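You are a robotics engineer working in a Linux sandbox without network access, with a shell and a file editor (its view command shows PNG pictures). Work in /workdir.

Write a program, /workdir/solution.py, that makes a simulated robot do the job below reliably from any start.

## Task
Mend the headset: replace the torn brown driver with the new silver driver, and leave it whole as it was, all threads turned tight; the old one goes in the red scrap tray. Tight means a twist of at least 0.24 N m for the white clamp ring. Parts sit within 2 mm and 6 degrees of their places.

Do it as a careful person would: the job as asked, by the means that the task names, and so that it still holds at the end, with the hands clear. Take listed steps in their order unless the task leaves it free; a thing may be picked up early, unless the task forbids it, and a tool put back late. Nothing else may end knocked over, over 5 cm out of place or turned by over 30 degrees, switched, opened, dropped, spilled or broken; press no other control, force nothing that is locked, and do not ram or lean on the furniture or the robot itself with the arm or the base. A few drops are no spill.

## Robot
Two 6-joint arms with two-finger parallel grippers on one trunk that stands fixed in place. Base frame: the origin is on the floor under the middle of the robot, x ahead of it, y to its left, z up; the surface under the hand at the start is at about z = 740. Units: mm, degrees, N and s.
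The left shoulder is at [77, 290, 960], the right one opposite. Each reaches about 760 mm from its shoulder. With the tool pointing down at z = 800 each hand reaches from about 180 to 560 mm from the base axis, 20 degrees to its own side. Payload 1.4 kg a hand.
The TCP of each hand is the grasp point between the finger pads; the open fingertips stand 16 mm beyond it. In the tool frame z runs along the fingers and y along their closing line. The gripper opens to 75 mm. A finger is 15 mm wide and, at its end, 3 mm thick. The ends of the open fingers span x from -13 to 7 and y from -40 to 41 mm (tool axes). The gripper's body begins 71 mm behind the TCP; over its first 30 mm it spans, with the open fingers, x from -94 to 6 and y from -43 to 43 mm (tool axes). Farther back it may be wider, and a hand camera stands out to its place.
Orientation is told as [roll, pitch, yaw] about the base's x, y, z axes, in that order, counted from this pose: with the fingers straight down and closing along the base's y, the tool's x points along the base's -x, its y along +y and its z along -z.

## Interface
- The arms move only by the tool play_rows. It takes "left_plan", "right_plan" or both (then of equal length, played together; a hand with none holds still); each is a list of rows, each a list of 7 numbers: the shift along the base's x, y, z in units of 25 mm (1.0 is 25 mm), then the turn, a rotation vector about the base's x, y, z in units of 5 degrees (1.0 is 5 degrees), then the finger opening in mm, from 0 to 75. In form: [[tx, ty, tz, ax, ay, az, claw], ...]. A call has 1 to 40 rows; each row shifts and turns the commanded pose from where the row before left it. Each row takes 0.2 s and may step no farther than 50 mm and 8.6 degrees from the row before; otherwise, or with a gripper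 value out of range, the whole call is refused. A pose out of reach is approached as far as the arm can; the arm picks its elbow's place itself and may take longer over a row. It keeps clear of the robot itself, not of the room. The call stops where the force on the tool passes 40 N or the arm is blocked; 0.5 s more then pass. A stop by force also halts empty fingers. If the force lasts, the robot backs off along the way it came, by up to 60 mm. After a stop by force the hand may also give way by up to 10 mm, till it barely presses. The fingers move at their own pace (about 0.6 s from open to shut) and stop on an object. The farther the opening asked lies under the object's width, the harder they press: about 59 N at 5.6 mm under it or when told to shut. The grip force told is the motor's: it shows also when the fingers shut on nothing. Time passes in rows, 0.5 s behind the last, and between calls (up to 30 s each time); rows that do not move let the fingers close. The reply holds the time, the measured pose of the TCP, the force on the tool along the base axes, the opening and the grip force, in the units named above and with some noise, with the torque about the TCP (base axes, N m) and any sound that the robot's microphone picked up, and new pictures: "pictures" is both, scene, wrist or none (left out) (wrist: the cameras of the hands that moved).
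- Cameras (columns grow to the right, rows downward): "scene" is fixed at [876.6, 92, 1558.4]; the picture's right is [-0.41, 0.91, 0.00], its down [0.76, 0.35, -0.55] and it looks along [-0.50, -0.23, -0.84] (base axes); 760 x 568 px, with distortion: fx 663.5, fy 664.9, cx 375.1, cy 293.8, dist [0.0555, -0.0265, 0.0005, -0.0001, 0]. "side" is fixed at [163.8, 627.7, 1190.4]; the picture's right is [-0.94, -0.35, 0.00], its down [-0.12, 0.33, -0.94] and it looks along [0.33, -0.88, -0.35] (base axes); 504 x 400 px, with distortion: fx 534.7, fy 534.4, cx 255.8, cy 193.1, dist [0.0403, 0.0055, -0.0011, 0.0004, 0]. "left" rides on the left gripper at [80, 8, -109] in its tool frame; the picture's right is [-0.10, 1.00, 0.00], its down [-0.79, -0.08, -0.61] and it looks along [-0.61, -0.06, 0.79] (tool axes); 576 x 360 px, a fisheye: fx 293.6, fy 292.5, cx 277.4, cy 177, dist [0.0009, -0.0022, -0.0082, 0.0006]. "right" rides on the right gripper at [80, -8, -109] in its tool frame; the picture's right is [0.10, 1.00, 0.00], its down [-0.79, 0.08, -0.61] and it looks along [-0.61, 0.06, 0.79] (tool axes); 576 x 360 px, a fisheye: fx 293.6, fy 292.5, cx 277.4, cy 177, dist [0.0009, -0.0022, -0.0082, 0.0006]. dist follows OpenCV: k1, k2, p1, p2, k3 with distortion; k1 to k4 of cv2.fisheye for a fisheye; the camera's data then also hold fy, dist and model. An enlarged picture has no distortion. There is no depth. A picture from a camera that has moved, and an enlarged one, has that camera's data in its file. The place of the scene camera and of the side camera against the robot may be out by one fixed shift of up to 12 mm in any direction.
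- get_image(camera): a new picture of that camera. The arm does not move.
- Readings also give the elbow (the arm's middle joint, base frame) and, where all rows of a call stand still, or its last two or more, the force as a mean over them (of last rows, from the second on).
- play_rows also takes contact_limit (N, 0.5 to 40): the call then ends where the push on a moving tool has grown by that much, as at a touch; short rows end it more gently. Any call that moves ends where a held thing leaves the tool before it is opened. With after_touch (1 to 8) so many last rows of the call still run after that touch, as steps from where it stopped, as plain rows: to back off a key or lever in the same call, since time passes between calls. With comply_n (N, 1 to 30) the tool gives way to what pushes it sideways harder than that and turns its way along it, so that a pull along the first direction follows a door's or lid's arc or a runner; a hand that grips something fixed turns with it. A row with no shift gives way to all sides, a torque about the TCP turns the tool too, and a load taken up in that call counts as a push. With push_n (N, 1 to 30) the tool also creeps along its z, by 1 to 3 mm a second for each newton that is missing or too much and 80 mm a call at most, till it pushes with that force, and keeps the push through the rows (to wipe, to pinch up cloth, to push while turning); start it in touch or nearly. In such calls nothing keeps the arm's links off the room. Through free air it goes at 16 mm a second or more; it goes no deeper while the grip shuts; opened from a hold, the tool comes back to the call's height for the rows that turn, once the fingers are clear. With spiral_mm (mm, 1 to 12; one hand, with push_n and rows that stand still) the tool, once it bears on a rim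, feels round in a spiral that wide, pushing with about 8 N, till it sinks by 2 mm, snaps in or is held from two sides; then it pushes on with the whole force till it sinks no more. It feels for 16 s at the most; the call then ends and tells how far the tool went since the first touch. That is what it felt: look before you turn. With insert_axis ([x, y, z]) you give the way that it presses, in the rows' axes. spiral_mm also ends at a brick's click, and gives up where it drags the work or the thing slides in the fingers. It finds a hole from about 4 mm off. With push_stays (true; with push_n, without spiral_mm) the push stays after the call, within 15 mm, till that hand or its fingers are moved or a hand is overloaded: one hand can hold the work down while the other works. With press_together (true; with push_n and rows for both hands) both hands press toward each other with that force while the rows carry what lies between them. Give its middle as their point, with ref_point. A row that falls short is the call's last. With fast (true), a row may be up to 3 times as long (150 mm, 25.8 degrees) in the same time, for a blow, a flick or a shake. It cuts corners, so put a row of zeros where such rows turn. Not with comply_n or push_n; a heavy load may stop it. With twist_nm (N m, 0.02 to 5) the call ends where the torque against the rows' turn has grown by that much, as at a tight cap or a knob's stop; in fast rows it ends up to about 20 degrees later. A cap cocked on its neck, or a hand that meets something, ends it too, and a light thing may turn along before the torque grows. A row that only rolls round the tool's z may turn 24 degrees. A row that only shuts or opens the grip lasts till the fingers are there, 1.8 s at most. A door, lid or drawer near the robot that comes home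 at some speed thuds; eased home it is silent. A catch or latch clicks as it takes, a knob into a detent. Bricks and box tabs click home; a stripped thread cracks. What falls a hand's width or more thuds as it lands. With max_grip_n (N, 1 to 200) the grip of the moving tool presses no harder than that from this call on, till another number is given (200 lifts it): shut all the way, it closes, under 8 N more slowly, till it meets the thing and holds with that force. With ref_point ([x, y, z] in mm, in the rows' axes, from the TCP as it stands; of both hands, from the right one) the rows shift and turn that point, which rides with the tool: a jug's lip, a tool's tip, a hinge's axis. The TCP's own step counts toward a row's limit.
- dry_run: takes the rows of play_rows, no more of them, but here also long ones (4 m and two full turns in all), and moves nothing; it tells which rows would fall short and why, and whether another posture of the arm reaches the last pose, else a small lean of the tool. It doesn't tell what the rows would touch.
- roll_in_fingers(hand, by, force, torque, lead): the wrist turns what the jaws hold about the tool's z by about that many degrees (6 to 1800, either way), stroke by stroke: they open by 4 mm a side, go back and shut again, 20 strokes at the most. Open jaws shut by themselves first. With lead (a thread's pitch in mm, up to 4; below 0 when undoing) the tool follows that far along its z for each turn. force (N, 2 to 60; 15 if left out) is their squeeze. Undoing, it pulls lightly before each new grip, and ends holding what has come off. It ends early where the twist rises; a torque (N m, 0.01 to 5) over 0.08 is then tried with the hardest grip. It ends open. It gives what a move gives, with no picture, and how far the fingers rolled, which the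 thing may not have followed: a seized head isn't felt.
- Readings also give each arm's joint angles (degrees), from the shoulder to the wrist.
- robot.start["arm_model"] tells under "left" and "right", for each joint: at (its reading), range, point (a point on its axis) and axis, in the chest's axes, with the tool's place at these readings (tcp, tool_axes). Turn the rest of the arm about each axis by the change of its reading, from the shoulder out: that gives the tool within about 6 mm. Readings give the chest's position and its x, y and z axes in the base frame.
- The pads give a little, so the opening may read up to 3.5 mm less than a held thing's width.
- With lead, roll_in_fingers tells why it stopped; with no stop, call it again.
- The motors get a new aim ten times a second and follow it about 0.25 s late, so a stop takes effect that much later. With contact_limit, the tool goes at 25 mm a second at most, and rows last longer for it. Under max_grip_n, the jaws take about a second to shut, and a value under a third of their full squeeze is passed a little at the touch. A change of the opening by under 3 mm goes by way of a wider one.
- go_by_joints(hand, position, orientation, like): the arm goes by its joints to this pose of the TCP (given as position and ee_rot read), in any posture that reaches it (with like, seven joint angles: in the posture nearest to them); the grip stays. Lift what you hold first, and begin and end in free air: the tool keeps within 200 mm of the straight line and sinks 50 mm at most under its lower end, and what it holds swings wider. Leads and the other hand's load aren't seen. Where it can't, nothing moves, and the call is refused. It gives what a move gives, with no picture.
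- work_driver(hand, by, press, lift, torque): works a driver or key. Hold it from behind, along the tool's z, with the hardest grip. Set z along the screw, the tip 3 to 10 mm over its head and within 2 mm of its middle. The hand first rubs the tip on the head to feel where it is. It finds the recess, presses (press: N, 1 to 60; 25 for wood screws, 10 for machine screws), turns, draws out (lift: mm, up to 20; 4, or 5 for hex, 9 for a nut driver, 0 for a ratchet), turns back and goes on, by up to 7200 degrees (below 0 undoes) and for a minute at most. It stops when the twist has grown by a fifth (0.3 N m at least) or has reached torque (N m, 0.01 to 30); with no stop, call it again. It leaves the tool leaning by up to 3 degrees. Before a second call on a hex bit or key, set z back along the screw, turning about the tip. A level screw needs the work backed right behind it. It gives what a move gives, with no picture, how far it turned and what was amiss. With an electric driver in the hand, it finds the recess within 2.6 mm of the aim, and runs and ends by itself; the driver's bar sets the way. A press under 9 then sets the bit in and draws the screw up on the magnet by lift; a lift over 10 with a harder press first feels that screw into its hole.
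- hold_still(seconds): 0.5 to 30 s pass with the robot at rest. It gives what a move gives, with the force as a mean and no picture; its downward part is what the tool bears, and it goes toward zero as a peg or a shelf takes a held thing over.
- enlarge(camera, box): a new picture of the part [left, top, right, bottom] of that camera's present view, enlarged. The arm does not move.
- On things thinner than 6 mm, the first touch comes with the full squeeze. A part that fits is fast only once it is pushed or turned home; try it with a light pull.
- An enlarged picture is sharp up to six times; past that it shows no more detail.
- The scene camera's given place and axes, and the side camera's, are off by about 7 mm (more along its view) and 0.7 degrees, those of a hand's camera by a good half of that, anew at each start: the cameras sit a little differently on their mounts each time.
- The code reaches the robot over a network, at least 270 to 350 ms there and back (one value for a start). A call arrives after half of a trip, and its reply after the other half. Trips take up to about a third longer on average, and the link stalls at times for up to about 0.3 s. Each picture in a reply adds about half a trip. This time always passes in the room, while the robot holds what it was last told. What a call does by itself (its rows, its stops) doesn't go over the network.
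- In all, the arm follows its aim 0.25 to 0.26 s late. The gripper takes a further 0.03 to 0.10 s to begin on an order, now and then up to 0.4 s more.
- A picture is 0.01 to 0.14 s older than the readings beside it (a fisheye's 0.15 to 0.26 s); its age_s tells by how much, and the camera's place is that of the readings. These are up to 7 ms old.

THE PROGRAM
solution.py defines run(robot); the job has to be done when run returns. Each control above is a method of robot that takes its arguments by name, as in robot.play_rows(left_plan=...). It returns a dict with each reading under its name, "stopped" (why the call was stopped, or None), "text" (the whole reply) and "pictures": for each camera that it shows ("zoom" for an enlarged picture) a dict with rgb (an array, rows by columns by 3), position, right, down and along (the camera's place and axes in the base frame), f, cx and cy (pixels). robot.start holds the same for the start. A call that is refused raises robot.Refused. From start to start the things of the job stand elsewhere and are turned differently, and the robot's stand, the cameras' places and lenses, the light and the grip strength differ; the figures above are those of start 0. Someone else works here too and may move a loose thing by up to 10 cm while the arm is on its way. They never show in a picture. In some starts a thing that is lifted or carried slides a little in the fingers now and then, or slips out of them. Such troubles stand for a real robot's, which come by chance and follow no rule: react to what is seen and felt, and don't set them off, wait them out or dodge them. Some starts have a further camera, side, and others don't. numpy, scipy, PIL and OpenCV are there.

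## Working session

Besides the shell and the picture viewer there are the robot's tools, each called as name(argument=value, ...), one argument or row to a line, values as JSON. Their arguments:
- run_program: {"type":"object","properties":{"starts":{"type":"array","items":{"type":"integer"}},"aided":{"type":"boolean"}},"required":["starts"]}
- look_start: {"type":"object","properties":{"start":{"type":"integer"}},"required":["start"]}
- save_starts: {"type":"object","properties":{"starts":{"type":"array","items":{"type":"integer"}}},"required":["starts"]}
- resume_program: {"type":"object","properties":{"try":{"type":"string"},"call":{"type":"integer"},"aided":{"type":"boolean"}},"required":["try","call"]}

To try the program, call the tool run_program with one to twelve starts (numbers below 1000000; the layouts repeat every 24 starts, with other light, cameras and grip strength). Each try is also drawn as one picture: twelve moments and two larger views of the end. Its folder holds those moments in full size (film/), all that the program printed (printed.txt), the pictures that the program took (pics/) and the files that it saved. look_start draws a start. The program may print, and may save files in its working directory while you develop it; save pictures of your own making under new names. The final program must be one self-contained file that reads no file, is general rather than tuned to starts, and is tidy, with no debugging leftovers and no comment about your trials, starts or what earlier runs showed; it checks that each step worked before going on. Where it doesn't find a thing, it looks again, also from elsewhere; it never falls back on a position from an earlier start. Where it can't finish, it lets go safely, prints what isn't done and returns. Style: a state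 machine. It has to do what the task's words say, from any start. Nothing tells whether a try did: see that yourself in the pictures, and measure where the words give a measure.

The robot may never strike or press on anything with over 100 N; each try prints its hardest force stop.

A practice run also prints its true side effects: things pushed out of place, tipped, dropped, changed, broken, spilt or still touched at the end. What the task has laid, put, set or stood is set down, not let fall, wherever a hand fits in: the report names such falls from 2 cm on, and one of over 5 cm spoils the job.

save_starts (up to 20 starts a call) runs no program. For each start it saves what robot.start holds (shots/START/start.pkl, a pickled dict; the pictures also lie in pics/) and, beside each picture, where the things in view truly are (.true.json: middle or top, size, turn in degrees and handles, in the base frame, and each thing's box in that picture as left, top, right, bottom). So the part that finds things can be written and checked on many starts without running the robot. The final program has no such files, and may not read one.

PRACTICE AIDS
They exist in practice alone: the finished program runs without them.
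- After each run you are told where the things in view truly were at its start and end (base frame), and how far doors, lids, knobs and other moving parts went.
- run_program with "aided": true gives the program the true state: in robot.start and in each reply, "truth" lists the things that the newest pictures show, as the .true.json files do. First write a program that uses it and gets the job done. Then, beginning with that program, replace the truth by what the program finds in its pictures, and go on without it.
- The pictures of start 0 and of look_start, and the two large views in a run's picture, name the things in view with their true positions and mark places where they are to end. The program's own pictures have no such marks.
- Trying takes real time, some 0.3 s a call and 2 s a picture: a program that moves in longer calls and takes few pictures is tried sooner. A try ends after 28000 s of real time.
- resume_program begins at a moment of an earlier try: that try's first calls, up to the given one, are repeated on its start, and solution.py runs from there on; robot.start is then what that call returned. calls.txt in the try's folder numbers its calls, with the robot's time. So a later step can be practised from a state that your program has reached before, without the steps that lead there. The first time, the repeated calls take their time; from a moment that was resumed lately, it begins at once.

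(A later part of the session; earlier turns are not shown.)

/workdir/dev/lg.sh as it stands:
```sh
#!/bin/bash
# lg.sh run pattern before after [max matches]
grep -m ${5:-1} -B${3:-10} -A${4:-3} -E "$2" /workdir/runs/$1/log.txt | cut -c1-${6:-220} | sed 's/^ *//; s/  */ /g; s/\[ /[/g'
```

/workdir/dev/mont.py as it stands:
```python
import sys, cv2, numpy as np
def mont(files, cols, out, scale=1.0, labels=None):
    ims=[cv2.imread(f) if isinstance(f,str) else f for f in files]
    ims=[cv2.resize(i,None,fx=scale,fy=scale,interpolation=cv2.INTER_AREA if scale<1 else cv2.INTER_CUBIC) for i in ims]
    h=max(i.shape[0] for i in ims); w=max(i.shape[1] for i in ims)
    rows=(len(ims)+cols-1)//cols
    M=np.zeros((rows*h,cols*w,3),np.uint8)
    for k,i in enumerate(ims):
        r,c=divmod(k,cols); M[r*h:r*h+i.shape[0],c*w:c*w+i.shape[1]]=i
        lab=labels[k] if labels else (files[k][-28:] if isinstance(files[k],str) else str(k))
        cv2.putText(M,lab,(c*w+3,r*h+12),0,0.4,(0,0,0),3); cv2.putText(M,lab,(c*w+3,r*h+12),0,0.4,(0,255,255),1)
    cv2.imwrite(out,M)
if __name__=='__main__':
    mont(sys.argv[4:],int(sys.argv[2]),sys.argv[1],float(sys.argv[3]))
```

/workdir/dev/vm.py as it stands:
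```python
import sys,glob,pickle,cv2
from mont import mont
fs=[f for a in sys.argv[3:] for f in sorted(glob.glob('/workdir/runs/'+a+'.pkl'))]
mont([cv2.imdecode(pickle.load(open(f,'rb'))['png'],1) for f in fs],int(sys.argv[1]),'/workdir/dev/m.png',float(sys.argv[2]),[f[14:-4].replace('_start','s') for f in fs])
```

run_program(
  starts=[151,152,153,154,156,157,158,159,160,161,162,163],
)

```text
start 151: the program ran to its end; ended at 1539 s after 1111 calls; force stops 0; side effects: none; picture: runs/065_start151/film.png
truly, at the start (base frame, mm): new silver driver middle [525.0, 12.0, 760.0], turned -110.0 degrees; copper grille middle [497.0, 195.0, 789.0], turned -90.0 degrees; white clamp ring middle [497.0, 195.0, 787.0], turned -90.0 degrees; grey ear pad middle [497.0, 195.0, 793.0], turned -90.0 degrees; torn brown driver middle [497.0, 195.0, 783.0], turned -90.0 degrees; scrap top [422.0, -57.0, 756.0], turned -179.0 degrees; red scrap tray middle [422.0, -57.0, 763.0], turned -179.0 degrees; one-ear headset middle [437.0, 198.0, 768.0], turned -90.0 degrees; teal work board middle [435.0, 165.0, 756.0], turned -90.0 degrees
truly, at the end (base frame, mm): new silver driver middle [499.0, 195.0, 783.0], turned -113.0 degrees; copper grille middle [498.0, 195.0, 789.0], turned -90.0 degrees; white clamp ring middle [499.0, 195.0, 786.0], turned -49.0 degrees; grey ear pad middle [499.0, 195.0, 793.0], turned -88.0 degrees; torn brown driver middle [422.0, -56.0, 764.0], turned -137.0 degrees; scrap top [422.0, -57.0, 756.0], turned -179.0 degrees; red scrap tray middle [422.0, -57.0, 763.0], turned -179.0 degrees; one-ear headset middle [439.0, 197.0, 768.0], turned -90.0 degrees; teal work board middle [435.0, 165.0, 756.0], turned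 -90.0 degrees
get bearings
loosen pad
take pad off
unscrew ring
take ring off
take grille off
take old driver out
scrap old driver
check tray
fit new driver
fit grille
set ring on
tighten ring
fit pad
  setback: the ear pad sat askew
recover
fit pad
The headset is mended.

start 152: the program ran to its end; ended at 1242 s after 905 calls; force stops 0; side effects: none; picture: runs/065_start152/film.png
truly, at the start (base frame, mm): new silver driver middle [425.0, -32.0, 760.0], turned 88.0 degrees; copper grille middle [447.0, 145.0, 789.0], turned -90.0 degrees; white clamp ring middle [447.0, 145.0, 787.0], turned -90.0 degrees; grey ear pad middle [447.0, 145.0, 793.0], turned -90.0 degrees; torn brown driver middle [447.0, 145.0, 783.0], turned -90.0 degrees; scrap top [345.0, -165.0, 756.0], turned -90.0 degrees; one-ear headset middle [387.0, 147.0, 768.0], turned -90.0 degrees; teal work board middle [385.0, 115.0, 756.0], turned -90.0 degrees; red scrap tray middle [345.0, -165.0, 763.0], turned -90.0 degrees; headset leaflet middle [682.0, 179.0, 873.0], turned -92.0 degrees
truly, at the end (base frame, mm): new silver driver middle [446.0, 144.0, 783.0], turned 104.0 degrees; copper grille middle [445.0, 144.0, 789.0], turned -95.0 degrees; white clamp ring middle [446.0, 145.0, 786.0], turned -64.0 degrees; grey ear pad middle [446.0, 145.0, 793.0], turned -87.0 degrees; torn brown driver middle [346.0, -165.0, 764.0], turned -131.0 degrees; scrap top [345.0, -165.0, 756.0], turned -90.0 degrees; red scrap tray middle [345.0, -165.0, 763.0], turned -90.0 degrees; one-ear headset middle [386.0, 148.0, 768.0], turned -91.0 degrees; teal work board middle [385.0, 115.0, 756.0], turned -90.0 degrees
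get bearings
loosen pad
take pad off
  setback: the left arm was stopped: stopped in row 1 (left hand): the held thing left the tool; the commanded pose is now the measured one
recover
take pad off
unscrew ring
take ring off
take grille off
take old driver out
scrap old driver
check tray
fit new driver
fit grille
set ring on
tighten ring
fit pad
The headset is mended.

start 153: the program ran to its end; ended at 1680 s after 1183 calls; force stops 0; side effects: none; picture: runs/065_start153/film.png
truly, at the start (base frame, mm): new silver driver middle [617.0, -34.0, 760.0], turned 136.0 degrees; copper grille middle [547.0, 195.0, 789.0], turned -90.0 degrees; white clamp ring middle [547.0, 195.0, 787.0], turned -90.0 degrees; grey ear pad middle [547.0, 195.0, 793.0], turned -90.0 degrees; torn brown driver middle [547.0, 195.0, 783.0], turned -90.0 degrees; scrap top [470.0, -50.0, 756.0], turned 36.0 degrees; one-ear headset middle [487.0, 198.0, 768.0], turned -90.0 degrees; teal work board middle [485.0, 165.0, 756.0], turned -90.0 degrees; red scrap tray middle [470.0, -50.0, 763.0], turned 36.0 degrees
truly, at the end (base frame, mm): new silver driver middle [546.0, 194.0, 783.0], turned 152.0 degrees; copper grille middle [546.0, 194.0, 789.0], turned -99.0 degrees; white clamp ring middle [547.0, 195.0, 786.0], turned -48.0 degrees; grey ear pad middle [547.0, 195.0, 793.0], turned -81.0 degrees; torn brown driver middle [469.0, -50.0, 764.0], turned -133.0 degrees; scrap top [470.0, -50.0, 756.0], turned 36.0 degrees; red scrap tray middle [470.0, -50.0, 763.0], turned 36.0 degrees; one-ear headset middle [487.0, 198.0, 768.0], turned -91.0 degrees; teal work board middle [485.0, 165.0, 756.0], turned -90.0 degrees
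get bearings
loosen pad
take pad off
unscrew ring
take ring off
take grille off
take old driver out
scrap old driver
check tray
fit new driver
  setback: the new driver no longer lies where it did
recover
fit new driver
fit grille
set ring on
tighten ring
fit pad
  setback: the ear pad does not sit level in the fingers
recover
fit pad
  setback: the left arm was stopped: stopped in row 11 (left hand): the held thing left the tool; the commanded pose is now the measured one
recover
fit pad
  setback: the ear pad no longer lies where it did
recover
fit pad
The headset is mended.

start 154: the program ran to its end; ended at 1369 s after 1037 calls; force stops 0; side effects: none; picture: runs/065_start154/film.png
truly, at the start (base frame, mm): new silver driver middle [492.0, -159.0, 760.0], turned -33.0 degrees; copper grille middle [497.0, 145.0, 789.0], turned -90.0 degrees; white clamp ring middle [497.0, 145.0, 787.0], turned -90.0 degrees; grey ear pad middle [497.0, 145.0, 793.0], turned -90.0 degrees; torn brown driver middle [497.0, 145.0, 783.0], turned -90.0 degrees; scrap top [395.0, -165.0, 756.0], turned -90.0 degrees; red scrap tray middle [395.0, -165.0, 763.0], turned -90.0 degrees; teal work board middle [435.0, 115.0, 756.0], turned -90.0 degrees; one-ear headset middle [437.0, 147.0, 768.0], turned -90.0 degrees
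truly, at the end (base frame, mm): new silver driver middle [496.0, 145.0, 783.0], turned 23.0 degrees; copper grille middle [496.0, 144.0, 789.0], turned -95.0 degrees; white clamp ring middle [496.0, 144.0, 786.0], turned -57.0 degrees; grey ear pad middle [496.0, 144.0, 793.0], turned -45.0 degrees; torn brown driver middle [398.0, -166.0, 764.0], turned -146.0 degrees; scrap top [395.0, -165.0, 756.0], turned -90.0 degrees; red scrap tray middle [395.0, -165.0, 763.0], turned -90.0 degrees; one-ear headset middle [437.0, 148.0, 768.0], turned -91.0 degrees; teal work board middle [435.0, 115.0, 756.0], turned -90.0 degrees
get bearings
loosen pad
take pad off
unscrew ring
take ring off
take grille off
take old driver out
scrap old driver
check tray
fit new driver
fit grille
set ring on
tighten ring
fit pad
  setback: the left arm was stopped: stopped in row 10 (left hand): the held thing left the tool; the commanded pose is now the measured one
recover
fit pad
The headset is mended.

start 156: the program ran to its end; ended at 1476 s after 1053 calls; force stops 0; side effects: none; picture: runs/065_start156/film.png
truly, at the start (base frame, mm): new silver driver middle [532.0, -95.0, 760.0], turned 175.0 degrees; copper grille middle [547.0, 145.0, 789.0], turned -90.0 degrees; white clamp ring middle [547.0, 145.0, 787.0], turned -90.0 degrees; grey ear pad middle [547.0, 145.0, 793.0], turned -90.0 degrees; torn brown driver middle [547.0, 145.0, 783.0], turned -90.0 degrees; scrap top [445.0, -165.0, 756.0], turned -90.0 degrees; red scrap tray middle [445.0, -165.0, 763.0], turned -90.0 degrees; teal work board middle [485.0, 115.0, 756.0], turned -90.0 degrees; one-ear headset middle [487.0, 147.0, 768.0], turned -90.0 degrees
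truly, at the end (base frame, mm): new silver driver middle [548.0, 143.0, 783.0], turned -148.0 degrees; copper grille middle [548.0, 143.0, 789.0], turned -99.0 degrees; white clamp ring middle [549.0, 143.0, 786.0], turned -33.0 degrees; grey ear pad middle [549.0, 143.0, 793.0], turned -92.0 degrees; torn brown driver middle [447.0, -167.0, 764.0], turned -135.0 degrees; scrap top [445.0, -165.0, 756.0], turned -90.0 degrees; red scrap tray middle [445.0, -165.0, 763.0], turned -90.0 degrees; one-ear headset middle [489.0, 148.0, 768.0], turned -92.0 degrees; teal work board middle [485.0, 115.0, 756.0], turned -90.0 degrees
get bearings
loosen pad
take pad off
unscrew ring
take ring off
take grille off
take old driver out
scrap old driver
  setback: the torn driver no longer lies where it did
recover
scrap old driver
check tray
fit new driver
fit grille
set ring on
tighten ring
fit pad
The headset is mended.

start 157: the program ran to its end; ended at 1397 s after 973 calls; force stops 0; side effects: none; picture: runs/065_start157/film.png
truly, at the start (base frame, mm): new silver driver middle [580.0, -118.0, 760.0], turned 116.0 degrees; copper grille middle [497.0, 145.0, 789.0], turned -90.0 degrees; white clamp ring middle [497.0, 145.0, 787.0], turned -90.0 degrees; grey ear pad middle [497.0, 145.0, 793.0], turned -90.0 degrees; torn brown driver middle [497.0, 145.0, 783.0], turned -90.0 degrees; scrap top [429.0, -83.0, 756.0], turned 81.0 degrees; red scrap tray middle [429.0, -83.0, 763.0], turned 81.0 degrees; teal work board middle [435.0, 115.0, 756.0], turned -90.0 degrees; one-ear headset middle [437.0, 147.0, 768.0], turned -90.0 degrees
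truly, at the end (base frame, mm): new silver driver middle [496.0, 145.0, 783.0], turned 140.0 degrees; copper grille middle [495.0, 145.0, 789.0], turned -95.0 degrees; white clamp ring middle [496.0, 145.0, 786.0], turned -65.0 degrees; grey ear pad middle [496.0, 145.0, 793.0], turned -93.0 degrees; torn brown driver middle [433.0, -83.0, 764.0], turned -138.0 degrees; scrap top [429.0, -83.0, 756.0], turned 81.0 degrees; red scrap tray middle [429.0, -83.0, 763.0], turned 81.0 degrees; one-ear headset middle [437.0, 148.0, 768.0], turned -91.0 degrees; teal work board middle [435.0, 115.0, 756.0], turned -90.0 degrees
get bearings
loosen pad
take pad off
unscrew ring
take ring off
take grille off
take old driver out
scrap old driver
check tray
fit new driver
fit grille
set ring on
tighten ring
fit pad
The headset is mended.

start 158: the program ran to its end; ended at 1534 s after 1133 calls; force stops 0; side effects: none; picture: runs/065_start158/film.png
truly, at the start (base frame, mm): new silver driver middle [598.0, -195.0, 760.0], turned -2.0 degrees; copper grille middle [547.0, 95.0, 789.0], turned -90.0 degrees; white clamp ring middle [547.0, 95.0, 787.0], turned -90.0 degrees; grey ear pad middle [547.0, 95.0, 793.0], turned -90.0 degrees; torn brown driver middle [547.0, 95.0, 783.0], turned -90.0 degrees; scrap top [445.0, -215.0, 756.0], turned -90.0 degrees; red scrap tray middle [445.0, -215.0, 763.0], turned -90.0 degrees; teal work board middle [485.0, 65.0, 756.0], turned -90.0 degrees; one-ear headset middle [487.0, 98.0, 768.0], turned -90.0 degrees
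truly, at the end (base frame, mm): new silver driver middle [549.0, 94.0, 783.0], turned 43.0 degrees; copper grille middle [549.0, 94.0, 789.0], turned -97.0 degrees; white clamp ring middle [549.0, 93.0, 786.0], turned -56.0 degrees; grey ear pad middle [549.0, 93.0, 793.0], turned -90.0 degrees; torn brown driver middle [447.0, -215.0, 764.0], turned -130.0 degrees; scrap top [445.0, -215.0, 756.0], turned -90.0 degrees; red scrap tray middle [445.0, -215.0, 763.0], turned -90.0 degrees; one-ear headset middle [489.0, 97.0, 768.0], turned -92.0 degrees; teal work board middle [485.0, 65.0, 756.0], turned -90.0 degrees
get bearings
loosen pad
take pad off
unscrew ring
take ring off
take grille off
take old driver out
scrap old driver
check tray
fit new driver
fit grille
set ring on
tighten ring
fit pad
The headset is mended.

start 159: the program ran to its end; ended at 1329 s after 943 calls; force stops 0; side effects: none; picture: runs/065_start159/film.png
truly, at the start (base frame, mm): new silver driver middle [506.0, -218.0, 760.0], turned 143.0 degrees; copper grille middle [497.0, 45.0, 789.0], turned -90.0 degrees; white clamp ring middle [497.0, 45.0, 787.0], turned -90.0 degrees; grey ear pad middle [497.0, 45.0, 793.0], turned -90.0 degrees; torn brown driver middle [497.0, 45.0, 783.0], turned -90.0 degrees; scrap top [395.0, -265.0, 756.0], turned -90.0 degrees; one-ear headset middle [437.0, 48.0, 768.0], turned -90.0 degrees; teal work board middle [435.0, 15.0, 756.0], turned -90.0 degrees; red scrap tray middle [395.0, -265.0, 763.0], turned -90.0 degrees; headset leaflet middle [735.0, 18.0, 873.0], turned -86.0 degrees
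truly, at the end (base frame, mm): new silver driver middle [497.0, 44.0, 783.0], turned -89.0 degrees; copper grille middle [497.0, 44.0, 789.0], turned -95.0 degrees; white clamp ring middle [498.0, 44.0, 786.0], turned -53.0 degrees; grey ear pad middle [498.0, 44.0, 793.0], turned -81.0 degrees; torn brown driver middle [396.0, -267.0, 764.0], turned -134.0 degrees; scrap top [395.0, -265.0, 756.0], turned -90.0 degrees; red scrap tray middle [395.0, -265.0, 763.0], turned -90.0 degrees; one-ear headset middle [438.0, 48.0, 768.0], turned -91.0 degrees; teal work board middle [435.0, 15.0, 756.0], turned -90.0 degrees
get bearings
loosen pad
take pad off
unscrew ring
take ring off
take grille off
take old driver out
scrap old driver
check tray
fit new driver
fit grille
set ring on
tighten ring
fit pad
The headset is mended.

start 160: the program ran to its end; ended at 1728 s after 1272 calls; force stops 0; side effects: none; picture: runs/065_start160/film.png
truly, at the start (base frame, mm): new silver driver middle [636.0, -190.0, 760.0], turned 117.0 degrees; copper grille middle [547.0, 95.0, 789.0], turned -90.0 degrees; white clamp ring middle [547.0, 95.0, 787.0], turned -90.0 degrees; grey ear pad middle [547.0, 95.0, 793.0], turned -90.0 degrees; torn brown driver middle [547.0, 95.0, 783.0], turned -90.0 degrees; scrap top [472.0, -158.0, 756.0], turned 10.0 degrees; red scrap tray middle [472.0, -158.0, 763.0], turned 10.0 degrees; teal work board middle [485.0, 65.0, 756.0], turned -90.0 degrees; one-ear headset middle [487.0, 97.0, 768.0], turned -90.0 degrees
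truly, at the end (base frame, mm): new silver driver middle [548.0, 93.0, 783.0], turned 146.0 degrees; copper grille middle [548.0, 92.0, 789.0], turned -97.0 degrees; white clamp ring middle [549.0, 93.0, 786.0], turned -50.0 degrees; grey ear pad middle [549.0, 93.0, 793.0], turned -86.0 degrees; torn brown driver middle [473.0, -159.0, 764.0], turned -122.0 degrees; scrap top [472.0, -158.0, 756.0], turned 10.0 degrees; red scrap tray middle [472.0, -158.0, 763.0], turned 10.0 degrees; one-ear headset middle [489.0, 97.0, 768.0], turned -92.0 degrees; teal work board middle [485.0, 65.0, 756.0], turned -90.0 degrees
get bearings
loosen pad
take pad off
unscrew ring
take ring off
take grille off
take old driver out
scrap old driver
check tray
fit new driver
fit grille
set ring on
tighten ring
  setback: the left arm was stopped: out of reach
recover
  setback: the left arm was stopped: out of reach
recover
  setback: the left arm was stopped: out of reach
recover
tighten ring
fit pad
  setback: the ear pad no longer lies where it did
recover
fit pad
The headset is mended.

start 161: the program ran to its end; ended at 1299 s after 923 calls; force stops 0; side effects: none; picture: runs/065_start161/film.png
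truly, at the start (base frame, mm): new silver driver middle [403.0, -109.0, 760.0], turned -160.0 degrees; copper grille middle [447.0, 95.0, 789.0], turned -90.0 degrees; white clamp ring middle [447.0, 95.0, 787.0], turned -90.0 degrees; grey ear pad middle [447.0, 95.0, 793.0], turned -90.0 degrees; torn brown driver middle [447.0, 95.0, 783.0], turned -90.0 degrees; scrap top [345.0, -215.0, 756.0], turned -90.0 degrees; one-ear headset middle [387.0, 97.0, 768.0], turned -90.0 degrees; teal work board middle [385.0, 65.0, 756.0], turned -90.0 degrees; red scrap tray middle [345.0, -215.0, 763.0], turned -90.0 degrees
truly, at the end (base frame, mm): new silver driver middle [447.0, 94.0, 783.0], turned -113.0 degrees; copper grille middle [446.0, 94.0, 789.0], turned -93.0 degrees; white clamp ring middle [447.0, 94.0, 786.0], turned -29.0 degrees; grey ear pad middle [447.0, 94.0, 793.0], turned -85.0 degrees; torn brown driver middle [348.0, -215.0, 764.0], turned -130.0 degrees; scrap top [345.0, -215.0, 756.0], turned -90.0 degrees; red scrap tray middle [345.0, -215.0, 763.0], turned -90.0 degrees; one-ear headset middle [387.0, 98.0, 768.0], turned -91.0 degrees; teal work board middle [385.0, 65.0, 756.0], turned -90.0 degrees
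get bearings
loosen pad
take pad off
unscrew ring
take ring off
take grille off
take old driver out
scrap old driver
check tray
fit new driver
fit grille
set ring on
tighten ring
fit pad
The headset is mended.

start 162: the program ran to its end; ended at 1475 s after 1053 calls; force stops 0; side effects: none; picture: runs/065_start162/film.png
truly, at the start (base frame, mm): new silver driver middle [500.0, -106.0, 760.0], turned -35.0 degrees; copper grille middle [547.0, 95.0, 789.0], turned -90.0 degrees; white clamp ring middle [547.0, 95.0, 787.0], turned -90.0 degrees; grey ear pad middle [547.0, 95.0, 793.0], turned -90.0 degrees; torn brown driver middle [547.0, 95.0, 783.0], turned -90.0 degrees; scrap top [445.0, -215.0, 756.0], turned -90.0 degrees; red scrap tray middle [445.0, -215.0, 763.0], turned -90.0 degrees; teal work board middle [485.0, 65.0, 756.0], turned -90.0 degrees; one-ear headset middle [487.0, 97.0, 768.0], turned -90.0 degrees
truly, at the end (base frame, mm): new silver driver middle [548.0, 93.0, 783.0], turned 4.0 degrees; copper grille middle [548.0, 93.0, 789.0], turned -99.0 degrees; white clamp ring middle [549.0, 93.0, 786.0], turned -49.0 degrees; grey ear pad middle [549.0, 93.0, 793.0], turned -90.0 degrees; torn brown driver middle [447.0, -217.0, 764.0], turned -128.0 degrees; scrap top [445.0, -215.0, 756.0], turned -90.0 degrees; red scrap tray middle [445.0, -215.0, 763.0], turned -90.0 degrees; one-ear headset middle [489.0, 97.0, 768.0], turned -92.0 degrees; teal work board middle [485.0, 65.0, 756.0], turned -90.0 degrees
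get bearings
loosen pad
take pad off
unscrew ring
take ring off
take grille off
take old driver out
scrap old driver
check tray
fit new driver
fit grille
set ring on
tighten ring
fit pad
The headset is mended.

start 163: the program ran to its end; ended at 1276 s after 934 calls; force stops 0; side effects: none; picture: runs/065_start163/film.png
truly, at the start (base frame, mm): new silver driver middle [506.0, -78.0, 760.0], turned 104.0 degrees; copper grille middle [497.0, 195.0, 789.0], turned -90.0 degrees; white clamp ring middle [497.0, 195.0, 787.0], turned -90.0 degrees; grey ear pad middle [497.0, 195.0, 793.0], turned -90.0 degrees; torn brown driver middle [497.0, 195.0, 783.0], turned -90.0 degrees; scrap top [395.0, -115.0, 756.0], turned -90.0 degrees; one-ear headset middle [437.0, 198.0, 768.0], turned -90.0 degrees; teal work board middle [435.0, 165.0, 756.0], turned -90.0 degrees; red scrap tray middle [395.0, -115.0, 763.0], turned -90.0 degrees
truly, at the end (base frame, mm): new silver driver middle [496.0, 195.0, 783.0], turned 106.0 degrees; copper grille middle [495.0, 195.0, 789.0], turned -97.0 degrees; white clamp ring middle [496.0, 195.0, 786.0], turned -50.0 degrees; grey ear pad middle [496.0, 195.0, 793.0], turned -87.0 degrees; torn brown driver middle [397.0, -116.0, 764.0], turned -144.0 degrees; scrap top [395.0, -115.0, 756.0], turned -90.0 degrees; red scrap tray middle [395.0, -115.0, 763.0], turned -90.0 degrees; one-ear headset middle [437.0, 198.0, 768.0], turned -91.0 degrees; teal work board middle [435.0, 165.0, 756.0], turned -90.0 degrees
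get bearings
loosen pad
take pad off
unscrew ring
take ring off
take grille off
take old driver out
scrap old driver
check tray
fit new driver
fit grille
set ring on
tighten ring
fit pad
The headset is mended.
```

```bash
cd /workdir/dev; ./lg.sh 065_start160 'setback: the left arm was stopped: out' 14 12 1 700; echo ======; ./lg.sh 065_start151 'sat askew' 75 1 1 170 | head -60
```

```text
fit clamp ring: guess=[61.3 30.5 45.4] top=[60.2 31.1 46.6] at_h=[62. 30.3 45.4] lean=1.7 q=0.63
[882] look l tip=[61.4 30.9 62.2] rpy=[-0.1 -22.6 -23.7] jump=[0.1 0.3 -0.2] n=[244] w=75.0
cup [60.7 30.8 0. ]
fit clamp ring: guess=[60.7 30.8 43. ] top=[61.1 30.7 45.5] at_h=[63.8 29.4 43. ] lean=0.9 q=0.83
tighten ring
== tighten_ring at call 883, t=None, real 15:57:59
[886] look l tip=[61.2 35. 70.1] rpy=[-1.1 -22.4 27.5] jump=[-1.9 3.8 3.5] n=[325] w=66.1
cup [60.2 30.5 0.1]
fit clamp ring: guess=[60.2 30.5 43. ] top=[60.9 30.8 45.2] at_h=[63. 31.7 43. ] lean=0.6 q=0.96
[891] descend () {'above': 14} ok=True steps=3 tip-goal=[-1.5 0.6 13.8]
[892] look l tip=[56.3 32.5 48.9] rpy=[0.7 -21.2 26.5] jump=[-3.1 1.5 -0.7] n=[299] w=66.1
[899] look l tip=[56.4 32. 40.4] rpy=[0.7 -21.3 26.5] jump=[-8.3 3.6 -1.9] n=[283] w=66.1
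[899] relook x3
TEXT t: 1204.2 | left_position: [553.9, 93.1, 807.5] | left_ee_rot: [6.8, -21.0, 24.7] | left_force: [-2.2, 1.9, -0.5] | left_wrist_torque: [-0.04, -0.03, -0.01] | left_gripper_width: 66.1 | left_finger_force: 0.1 | left_joint angles: [25.6, 77.6, 0.0, 18.5, 75.5, 110.5, 50.1] | left_elbow: [309.8, 180.0, 1016.9] | left hand out of reach, approached as far as the arm can: row 1 (row 1: the arm can't take that pose from this posture; short by 3.0 mm and 0.0 degrees) | right_position: [297.9, -273.3, 981.6] | right_ee_rot: [1.3, -12.4, 34.5] | right_force: [0.7, -0.2, 0.6] | right_wrist_torque: [-0.04, 0.0, -0.02] | right_gripper_width: 74.7 | right_finger_force: 0.1 | right_joint angles: 
setback: the left arm was stopped: out of reach
recover
== recover at call 901, t=1205.3, real 15:58:18
TEXT t: 1209.6 | left_position: [558.1, 91.8, 829.8] | left_ee_rot: [5.1, -22.2, 25.4] | left_force: [-4.0, 1.6, 0.7] | left_wrist_torque: [-0.03, -0.03, 0.0] | left_gripper_width: 75.2 | left_finger_force: 0.1 | left_joint angles: [25.5, 75.4, 0.0, 17.9, 76.4, 110.4, 50.0] | left_elbow: [308.8, 181.8, 1026.2] | left hand out of reach, approached as far as the arm can: row 3 (row 3: the arm can't take that pose from this posture; short by 6.0 mm and 0.0 degrees) | right_position: [297.9, -273.3, 981.6] | right_ee_rot: [1.3, -12.4, 34.5] | right_force: [-0.1, 0.5, 0.5] | right_wrist_torque: [-0.01, 0.0, 0.03] | right_gripper_width: 74.7 | right_finger_force: 0.0 | right_joint angles: [6.4
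setback: the left arm was stopped: out of reach
recover
== recover at call 905, t=1210.7, real 15:58:23
TEXT t: 1214.0 | left_position: [561.3, 89.9, 854.4] | left_ee_rot: [3.2, -23.6, 26.1] | left_force: [-1.9, 1.2, 0.9] | left_wrist_torque: [0.0, -0.02, 0.02] | left_gripper_width: 75.2 | left_finger_force: 0.0 | left_joint angles: [25.5, 73.3, 0.0, 16.5, 77.6, 110.3, 50.0] | left_elbow: [305.3, 183.8, 1037.8] | left hand out of reach, approached as far as the arm can: row 4 (row 4: the arm can't take that pose from this posture; short by 6.0 mm and 0.0 degrees) | right_position: [297.9, -273.3, 981.6] | right_ee_rot: [1.3, -12.4, 34.5] | right_force: [-0.3, -0.2, -0.7] | right_wrist_torque: [-0.03, -0.03, -0.01] | right_gripper_width: 74.7 | right_finger_force: 0.0 | right_joint angles: 
setback: the left arm was stopped: out of reach
recover
== recover at call 908, t=1215.0, real 15:58:27
tighten ring
== tighten_ring at call 908, t=1215.0, real 15:58:27
======
fit ear pad: guess=[-75.7 116.2 31.5] top=[-75.2 115.6 31.2] at_h=[-75.5 115.8 31.5] lean=0.3 q=1.00
fit ear pad: guess=[-75.5 115.8 31.5] top=[-75.2 115.6 31.2] at_h=[-75.4 115.7 31.5] lean=0.3 q=1.00
[799] descend () {'above': 20} ok=True steps=3 tip-goal=[1.4 -0.3 19.5]
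[800] look l tip=[-69.9 153.7 40.1] rpy=[0.1 -12.6 -4. ] jump=[0.1 0.5 0.1] n=[384] w=35.8
fit ear pad: guess=[-75.4 115.7 31.5] top=[-75.3 115.6 31.3] at_h=[-75.4 115.7 31.5] lean=0.2 q=1.00
[802] descend () {'above': 14.5} ok=True steps=1 tip-goal=[2. 0.8 15.7]
[807] descend () {'stall': 3} ok=True steps=5 tip-goal=[-0.1 -0.1 0.5]
[809] shut 25 w=17.3 moved=[0. -0.7 0.1] lag=[0.9 0.1 -1.3]
[810] look l tip=[-71.5 153.4 20.8] rpy=[-0.1 -12.5 -4. ] jump=[0.1 0.7 -0.3] n=[399] w=17.3
fit ear pad: guess=[-75.4 115.7 31.5] top=[-75.2 116.2 31.7] at_h=[-75. 116.1 31.5] lean=0.7 q=1.00
[826] look l tip=[70.1 68.1 72.1] rpy=[0.1 -12.5 -13.4] jump=[-1.5 0.3 0.4] n=[304] w=17.3
cup None
fit ear pad: guess=[60.6 31.8 82.7] top=[60.6 31.8 82.7] at_h=[60.7 31.8 82.7] lean=0.2 q=0.86
[830] descend () {'above': 15} ok=True steps=2 tip-goal=[0.3 0.1 16.3]
[831] look l tip=[70.4 67. 63.1] rpy=[0.1 -12.5 -13.6] jump=[-0.1 0.3 -0.2] n=[279] w=17.0
cup None
fit ear pad: guess=[60.8 30.8 73.7] top=[61. 30.7 73.7] at_h=[60.9 30.7 73.7] lean=0.3 q=0.85
[834] descend () {'above': 10} ok=True steps=1 tip-goal=[-0.5 0.6 10.4]
[835] look l tip=[69.9 66.8 57.5] rpy=[0.1 -12.5 -13.6] jump=[0.1 -0.3 0.2] n=[293] w=17.0
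[845] descend () {'stall': 5} ok=False steps=10 tip-goal=[0.1 -0.3 0.8]
[846] look l tip=[70.5 66.1 47.7] rpy=[0.3 -12.4 -13.7] jump=[0. -0.2 -0.1] n=[278] w=17.0
cup None
fit ear pad: guess=[60.8 29.8 58.2] top=[61.1 29.8 58.1] at_h=[61. 29.9 58.2] lean=0.2 q=0.97
[855] look l tip=[62.2 29.6 76.1] rpy=[-0.3 -12.7 -13.8] jump=[0. 0.2 0.1] n=[326] w=72.1
[863] descend () {'stall': 4} ok=False steps=8 tip-goal=[0.7 -0.1 9.2]
[871] look l tip=[59.6 26.5 74.9] rpy=[-0.7 -12.6 30.5] jump=[-2.1 -0.3 -1. ] n=[417] w=72.1
[883] descend () {'stall': 4} ok=False steps=8 tip-goal=[1.4 -0.2 9.4]
[891] look l tip=[65.8 31.2 79. ] rpy=[1.3 -12.9 -57.9] jump=[3.4 -1.3 3.6] n=[219] w=72.1
[902] descend () {'stall': 4} ok=False steps=9 tip-goal=[0.1 -0.1 9.2]
[910] look l tip=[70.6 63.8 73.1] rpy=[-0.1 -12.4 -14.4] jump=[-1.1 -0.6 -2.4] n=[315] w=36.3
fit ear pad: guess=[60.8 30.4 58.7] top=[61.6 30. 57.6] at_h=[60.8 30.7 58.7] lean=0.3 q=0.93
[914] descend () {'above': 20} ok=True steps=0 tip-goal=[-0.1 0.4 20.8]
[915] look l tip=[71.5 67.1 67.2] rpy=[-0.1 -12.1 -13.2] jump=[-0.4 0.2 -0.2] n=[314] w=36.3
fit ear pad: guess=[61.6 30. 58.7] top=[61.5 30.1 57.6] at_h=[60.6 30.8 58.7] lean=0.3 q=0.93
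[919] descend () {'above': 14.5} ok=True steps=3 tip-goal=[1.3 -0.3 14.1]
[924] descend () {'stall': 3} ok=True steps=5 tip-goal=[-1. -0.2 -0.8]
[925] shut 25 w=17.6 moved=[0.1 -0.2 -1.6] lag=[0.1 -1.6 -2.7]
[926] look l tip=[71.2 66.4 44.3] rpy=[-0.3 -12.7 -12.9] jump=[0.3 0.1 0.1] n=[291] w=17.6
fit ear pad: guess=[61.5 30.1 57.6] top=[61.7 30.2 57.3] at_h=[61.4 30.5 57.6] lean=0.1 q=0.97
[935] look l tip=[70.7 67.8 52.6] rpy=[-1.9 -12. -12.5] jump=[-0.3 0.2 -0.6] n=[277] w=17.5
cup None
fit grille: guess=[61.5 30.1 41.9] top=[61.7 31.1 47.4] at_h=[66.2 27.3 41.9] lean=1.2 q=1.00
[937] look l tip=[71. 67.9 52.7] rpy=[-1.9 -12. -12.5] jump=[0.1 0.1 0. ] n=[268] w=17.5
fit ear pad: guess=[61.5 32.4 67.1] top=[61.9 31.6 65.2] at_h=[60.1 33.1 67.1] lean=2.1 q=0.97
[948] descend () {'stall': 20} ok=True steps=8 tip-goal=[0.6 -0.5 0. ]
[954] look l tip=[62.7 32. 73.6] rpy=[-0.7 -12.4 -13.5] jump=[0.4 1.7 0.7] n=[318] w=75.2
fit ear pad: guess=[61.5 30.1 58.7] top=[64.1 30.5 57.9] at_h=[63.4 30.7 58.7] lean=0.5 q=0.90
[958] look l tip=[61.7 30.9 73.2] rpy=[-0.3 -12.5 15.8] jump=[-1. 0.9 -0.9] n=[353] w=75.2
fit ear pad: guess=[61.5 30.1 58.7] top=[64. 30.5 57.9] at_h=[63.2 30.4 58.7] lean=0.4 q=0.90
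[962] look l tip=[66.7 29.8 78.4] rpy=[0.9 -13.1 -42.9] jump=[1.9 -1.8 2.3] n=[244] w=75.2
fit ear pad: guess=[61.5 30.1 58.7] top=[64.2 30.7 57.8] at_h=[63.7 31.3 58.7] lean=0.1 q=0.90
[966] look l tip=[70. 57.7 74.1] rpy=[-0.3 -12.9 -14.8] jump=[-1. -1.5 -1.4] n=[291] w=42.4
fit ear pad: guess=[61.5 30.1 58.7] top=[64. 30.6 57.9] at_h=[63.3 31. 58.7] lean=0.3 q=0.91
[971] descend () {'above': 20.800000000000004} ok=True steps=2 tip-goal=[1.2 -0.3 20.9]
[972] look l tip=[76.2 60.8 60.5] rpy=[0.2 -12.6 -13.3] jump=[-0.4 0.1 -0.1] n=[292] w=42.4
[980] descend () {'stall': 4} ok=False steps=8 tip-goal=[-0.1 -0. 1.8]
[982] shut 200 w=26.9 moved=[0.3 -2.3 0.8] lag=[1.8 -4.5 15.5]
[983] HEARD 'pop'
[990] look l tip=[74.7 66.7 73.6] rpy=[0.5 -12.9 -13.3] jump=[0.5 0.5 0.2] n=[290] w=35.8
fit ear pad: guess=[64. 30.6 58.7] top=[64.1 30.1 58.9] at_h=[64.3 30. 58.7] lean=0.3 q=0.92
```

```bash
cd /workdir/dev; for s in 153 156 160; do echo == $s; ./lg.sh 065_start$s 'no longer lies' 3 14 2 170 | grep -v descend; done; echo == 152;  ./lg.sh 065_start152 'setback' 12 3 1 170
```

```text
== 153
[429] look r tip=[-222.2 -328.5 215.9] rpy=[-0.9 -12.3 54.9] jump=[-0.2 0.5 -0.2] n=[315, 316] w=74.9
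[432] look r tip=[135.3 -193.4 48. ] rpy=[0.6 -34.2 26.4] jump=[0.2 0.3 -2. ] n=[129] w=53.7
fit new driver: guess=[132.9 -197.3 16. ] None
setback: the new driver no longer lies where it did
recover
== recover at call 433, t=None, real 15:47:02
[438] look r tip=[-220.5 -329.8 215.1] rpy=[-0.4 -12.6 54.7] jump=[0.2 0.3 1.6] n=[325, 329] w=74.9
fit* 1s new driver: guess=[149.4 -267.2 45.1] None
fit* 1s new driver: guess=[150. -297.5 50. ] None
fit* 1s new driver: guess=[152.7 -263.2 64.6] None
fit* 1s upturned new driver: guess=[153.9 -265.7 48. ] None
fit* 0s upturned new driver: guess=[18.9 -150.6 13.7] None
fit* 1s upturned new driver: guess=[103. -250.5 60.7] None
fit* 1s upturned new driver: guess=[17.6 -104. 39.4] None
[446] look l tip=[-194.7 218.9 215.6] rpy=[-0.5 -12.8 -10.3] jump=[0. -0. 0.1] n=[432, 441] w=74.5
fit* 1s new driver: guess=[60. -170. 18.] None
fit* 1s new driver: guess=[40.8 -181. 27.3] None
fit* 1s new driver: guess=[-127.5 125. 34. ] None
--
== fit_pad at call 1044, t=1494.3, real 16:03:28
[1048] look l tip=[-52.5 181.5 59.5] rpy=[-0.2 -12.6 20.8] jump=[-0.2 -1.1 -0.7] n=[336] w=36.4
fit ear pad: guess=[-42.5 148.2 31.5] top=[-33.8 144.9 23.1] at_h=[-41. 145.3 31.5] lean=5.3@-113 q=0.59
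setback: the ear pad no longer lies where it did
recover
== recover at call 1049, t=None, real 16:03:32
[1055] look l tip=[-196.1 221.9 216.1] rpy=[0.6 -12.7 -9.9] jump=[0.2 1.1 1.6] n=[489, 490] w=74.9
fit* 0s ear pad: guess=[-37.4 140.1 32.6] top=[-42.1 144.8 41. ] at_h=[-34.3 141.7 32.6] lean=13.4@-166 q=0.98
fit* 1s ear pad: guess=[-78.6 161.7 57.7] top=[-42.7 145.1 42. ] at_h=[-57.3 150.9 57.7] lean=13.2@-165 q=0.98
fit* 0s ear pad: guess=[-45.7 146.7 64.6] top=[-42.3 145. 41.6] at_h=[-63.6 153.4 64.6] lean=13.3@-165 q=0.98
[1061] look l tip=[-39.3 186.3 80.6] rpy=[0.1 -12.5 1.2] jump=[-0. 0.5 -0.8] n=[394] w=35.8
fit* 1s ear pad: guess=[-42.7 145.1 42. ] top=[-42.9 144.9 40.3] at_h=[-44.1 145.4 42. ] lean=13.2@-168 q=0.97
[1065] look l tip=[-46.3 184. 78.7] rpy=[-0.1 -12.8 10.7] jump=[-0.2 0. -0.3] n=[368] w=35.8
fit* 0s ear pad: guess=[-42.9 144.9 40.3] top=[-43.1 144.9 40.4] at_h=[-43.1 144.9 40.3] lean=13.3@-168 q=0.97
[1073] look l tip=[-48.6 182.6 49.6] rpy=[-0. -11.8 11.1] jump=[-0.1 0. 0. ] n=[360] w=35.8
fit* 1s ear pad: guess=[-43.1 144.9 40.4] top=[-43.1 144.8 40.5] at_h=[-43. 144.8 40.4] lean=13.0@-167 q=0.97
== 156
[409] look r tip=[-199.6 -338.2 214.7] rpy=[0.5 -12.3 47.4] jump=[-0.1 -0. 0.4] n=[192, 187] w=75.0
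[414] look r tip=[-100.4 -132.4 44.5] rpy=[0.3 -12.5 41.2] jump=[3.6 -3.4 -0.2] n=[223] w=53.7
fit torn driver: guess=[-107.5 -131.8 16. ] None
setback: the torn driver no longer lies where it did
recover
== recover at call 415, t=None, real 15:47:00
[422] look r tip=[-38.5 -275. 72. ] rpy=[0.1 -12.7 19.4] jump=[-0.1 3.1 1.4] n=[287] w=74.8
[424] look r tip=[-198.2 -341.2 210.1] rpy=[-0.5 -11.4 46.7] jump=[-2.8 0.4 -1.7] n=[236, 234] w=74.8
fit* 1s torn driver: guess=[-62.5 -177.5 18. ] top=[-58.3 -172.5 14.2] at_h=[-61. -175.6 18. ] lean=1.0 q=1.00
fit* 1s torn driver: guess=[-79.2 -248. 24.7] None
fit* 1s upturned torn driver: guess=[-60.4 -177.7 30.8] None
fit* 1s upturned torn driver: guess=[-3.3 -130.6 63.5] None
fit* 0s upturned torn driver: guess=[-32.2 -117.7 20.8] None
fit* 1s upturned torn driver: guess=[-6.1 -237.9 64.3] top=[28.4 -218.2 38.1] at_h=[0.3 -236.9 64.3] lean=7.5@158 q=0.58
[433] look r tip=[-50.8 -174.3 52.8] rpy=[0.5 -12.3 32.9] jump=[3.8 -3.4 0.8] n=[300] w=54.0
fit* 0s torn driver: guess=[-58.3 -172.5 14.2] top=[-59.1 -174.6 14.9] at_h=[-58.7 -174.4 14.2] lean=0.7 q=1.00
fit* 0s upturned torn driver: guess=[-58.3 -172.5 14.2] None
scrap old driver
== 160
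== fit_pad at call 1163, t=None, real 16:04:00
[1168] look l tip=[-72.7 151.2 56. ] rpy=[0.3 -23. -18.4] jump=[-3.6 -7.2 1.2] n=[394] w=35.8
fit ear pad: guess=[-83.5 124.2 31.5] None
setback: the ear pad no longer lies where it did
recover
== recover at call 1169, t=None, real 16:04:05
[1175] look l tip=[-202.8 312.5 203. ] rpy=[-1. -11.8 -8.8] jump=[-4.9 -5.2 -1.6] n=[431, 438] w=74.9
fit* 1s ear pad: guess=[-90. 95. 33.5] top=[-90.5 96.4 31.8] at_h=[-91.8 97.8 33.5] lean=0.5 q=1.00
fit* 1s ear pad: guess=[-135.3 137.1 67.2] top=[-91. 96.5 32.1] at_h=[-118. 126.5 67.2] lean=0.5 q=0.96
fit* 1s ear pad: guess=[-91.8 112.9 27.6] top=[-90.6 96.1 31.5] at_h=[-87.6 92.8 27.6] lean=0.6 q=1.00
[1181] look l tip=[-63.1 135.5 67.7] rpy=[0.6 -12.5 -23.2] jump=[8.3 6.2 1.5] n=[454] w=36.4
fit* 1s ear pad: guess=[-90.5 96.4 31.8] top=[-89.8 95.6 31.4] at_h=[-90.1 95.9 31.8] lean=1.2 q=1.00
fit pad
== fit_pad at call 1182, t=None, real 16:04:29
[1185] look l tip=[-69.9 130.1 56.3] rpy=[1.2 -22.4 -23.7] jump=[0.5 -0.2 0.7] n=[418] w=36.4
fit ear pad: guess=[-89.9 95.7 31.5] top=[-89.9 95.6 31.5] at_h=[-89.9 95.6 31.5] lean=0.7 q=1.00
fit ear pad: guess=[-89.9 95.6 31.5] top=[-89.9 95.6 31.5] at_h=[-89.9 95.6 31.5] lean=0.7 q=1.00
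== 152
[51] look l tip=[78.3 64.7 67.5] rpy=[0.5 -12.7 -22.3] jump=[-0.2 0.2 -0.1] n=[277] w=36.3
fit ear pad: guess=[62.8 29.4 58.7] top=[62.8 29.6 58.7] at_h=[62.9 29.5 58.7] lean=0.3 q=0.95
[54] descend () {'above': 14.5} ok=True steps=2 tip-goal=[0. 0.4 14.7]
[59] descend () {'stall': 3} ok=True steps=5 tip-goal=[0.3 -0.2 0.4]
[61] shut 25 w=18.1 moved=[-1. -1. -0.3] lag=[2.1 -0.2 2.2]
[62] look l tip=[78.1 64.1 48. ] rpy=[0.2 -12.6 -22.2] jump=[0.4 0.6 -0.1] n=[268] w=18.1
fit ear pad: guess=[62.8 29.6 58.7] top=[63.5 29.4 58.8] at_h=[63.5 29.3 58.7] lean=0.6 q=0.96
[70] look l tip=[75.5 65.6 55.7] rpy=[-2.3 -11.7 -21.6] jump=[-0.4 -0.7 -0.1] n=[284] w=18.1
cup None
fit grille: guess=[62.8 29.6 41.9] top=[63.9 29.9 39.7] at_h=[62.5 31.5 41.9] lean=0.3 q=0.89
[77] STOPPED stopped in row 1 (left hand): the held thing left the tool; the commanded pose is now the measured one
TEXT t: 99.9 | left_position: [460.2, 185.6, 836.2] | left_ee_rot: [-4.1, -8.4, -20.0] | left_force: [0.2, -0.7, -0.3] | left_wrist_torque: [0.02, 0.02, 0.02] | left_
setback: the left arm was stopped: stopped in row 1 (left hand): the held thing left the tool; the commanded pose is now the measured one
recover
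== recover at call 78, t=100.9, real 15:38:03
[84] look l tip=[-91.3 268. 214.4] rpy=[-0.1 -12.7 -10. ] jump=[3.4 1.4 0.6] n=[585, 583] w=74.9
```

```bash
cd /workdir/dev; sed -n 884,903p ../runs/065_start160/calls.txt | cut -c1-260; python3 vm.py 3 0.8 065_start160/v0886w 065_start160/v0892w 065_start160/v0899w; grep -c relook ../runs/06[2-5]*/log.txt | grep -v ':0'; grep -h 'relook x3' -B1 ../runs/06[2-5]*/log.txt | grep look\  | cut -c1-150
```

```text
884 1185.9 s play_rows
885 1187.6 s play_rows
886 1188.6 s play_rows
887 1189.2 s enlarge
888 1190.7 s play_rows
889 1191.8 s play_rows
890 1192.9 s play_rows
891 1193.9 s play_rows
892 1195.0 s play_rows
893 1196.3 s play_rows
894 1197.4 s play_rows
895 1198.4 s play_rows
896 1199.4 s play_rows
897 1200.5 s play_rows
898 1201.7 s play_rows
899 1202.9 s play_rows
900 1204.2 s play_rows
901 1205.3 s go_by_joints
902 1206.3 s play_rows
903 1208.2 s play_rows
../runs/062_start120/log.txt:2
../runs/062_start121/log.txt:4
../runs/062_start123/log.txt:2
../runs/062_start125/log.txt:2
../runs/062_start127/log.txt:2
../runs/062_start129/log.txt:6
../runs/062_start130/log.txt:4
../runs/062_start132/log.txt:5
../runs/062_start136/log.txt:2
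../runs/062_start137/log.txt:5
../runs/062_start138/log.txt:4
../runs/062_start142/log.txt:6
../runs/063_start122/log.txt:5
../runs/063_start124/log.txt:3
../runs/063_start126/log.txt:1
../runs/063_start128/log.txt:4
../runs/063_start131/log.txt:13
../runs/063_start133/log.txt:3
../runs/063_start134/log.txt:5
../runs/063_start135/log.txt:3
../runs/063_start139/log.txt:1
../runs/063_start140/log.txt:2
../runs/063_start141/log.txt:3
../runs/063_start143/log.txt:4
../runs/064_start144/log.txt:1
../runs/064_start145/log.txt:6
../runs/064_start146/log.txt:2
../runs/064_start147/log.txt:5
../runs/064_start148/log.txt:1
../runs/064_start149/log.txt:2
../runs/064_start150/log.txt:3
../runs/064_start155/log.txt:5
../runs/065_start151/log.txt:3
../runs/065_start152/log.txt:1
../runs/065_start153/log.txt:5
../runs/065_start154/log.txt:4
../runs/065_start156/log.txt:4
../runs/065_start157/log.txt:2
../runs/065_start158/log.txt:7
../runs/065_start159/log.txt:2
../runs/065_start160/log.txt:7
../runs/065_start161/log.txt:3
../runs/065_start162/log.txt:3
../runs/065_start163/log.txt:2
    [378] look l  tip=[62.8 29.6 58.2] rpy=[ -2.7 -13.6 -31. ] jump=[-0.6  1.3 -0.2] n=[256] w=44.5
    [378] relook x3
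    [899] look l  tip=[56.4 32.  40.4] rpy=[  0.7 -21.3  26.5] jump=[-8.3  3.6 -1.9] n=[283] w=66.1
    [899] relook x3
    [447] look r  tip=[  66.1 -236.9   38.2] rpy=[  0.9 -11.1  27.6] jump=[-4.4  5.4 -2.3] n=[319] w=56.3
    [447] relook x3
```

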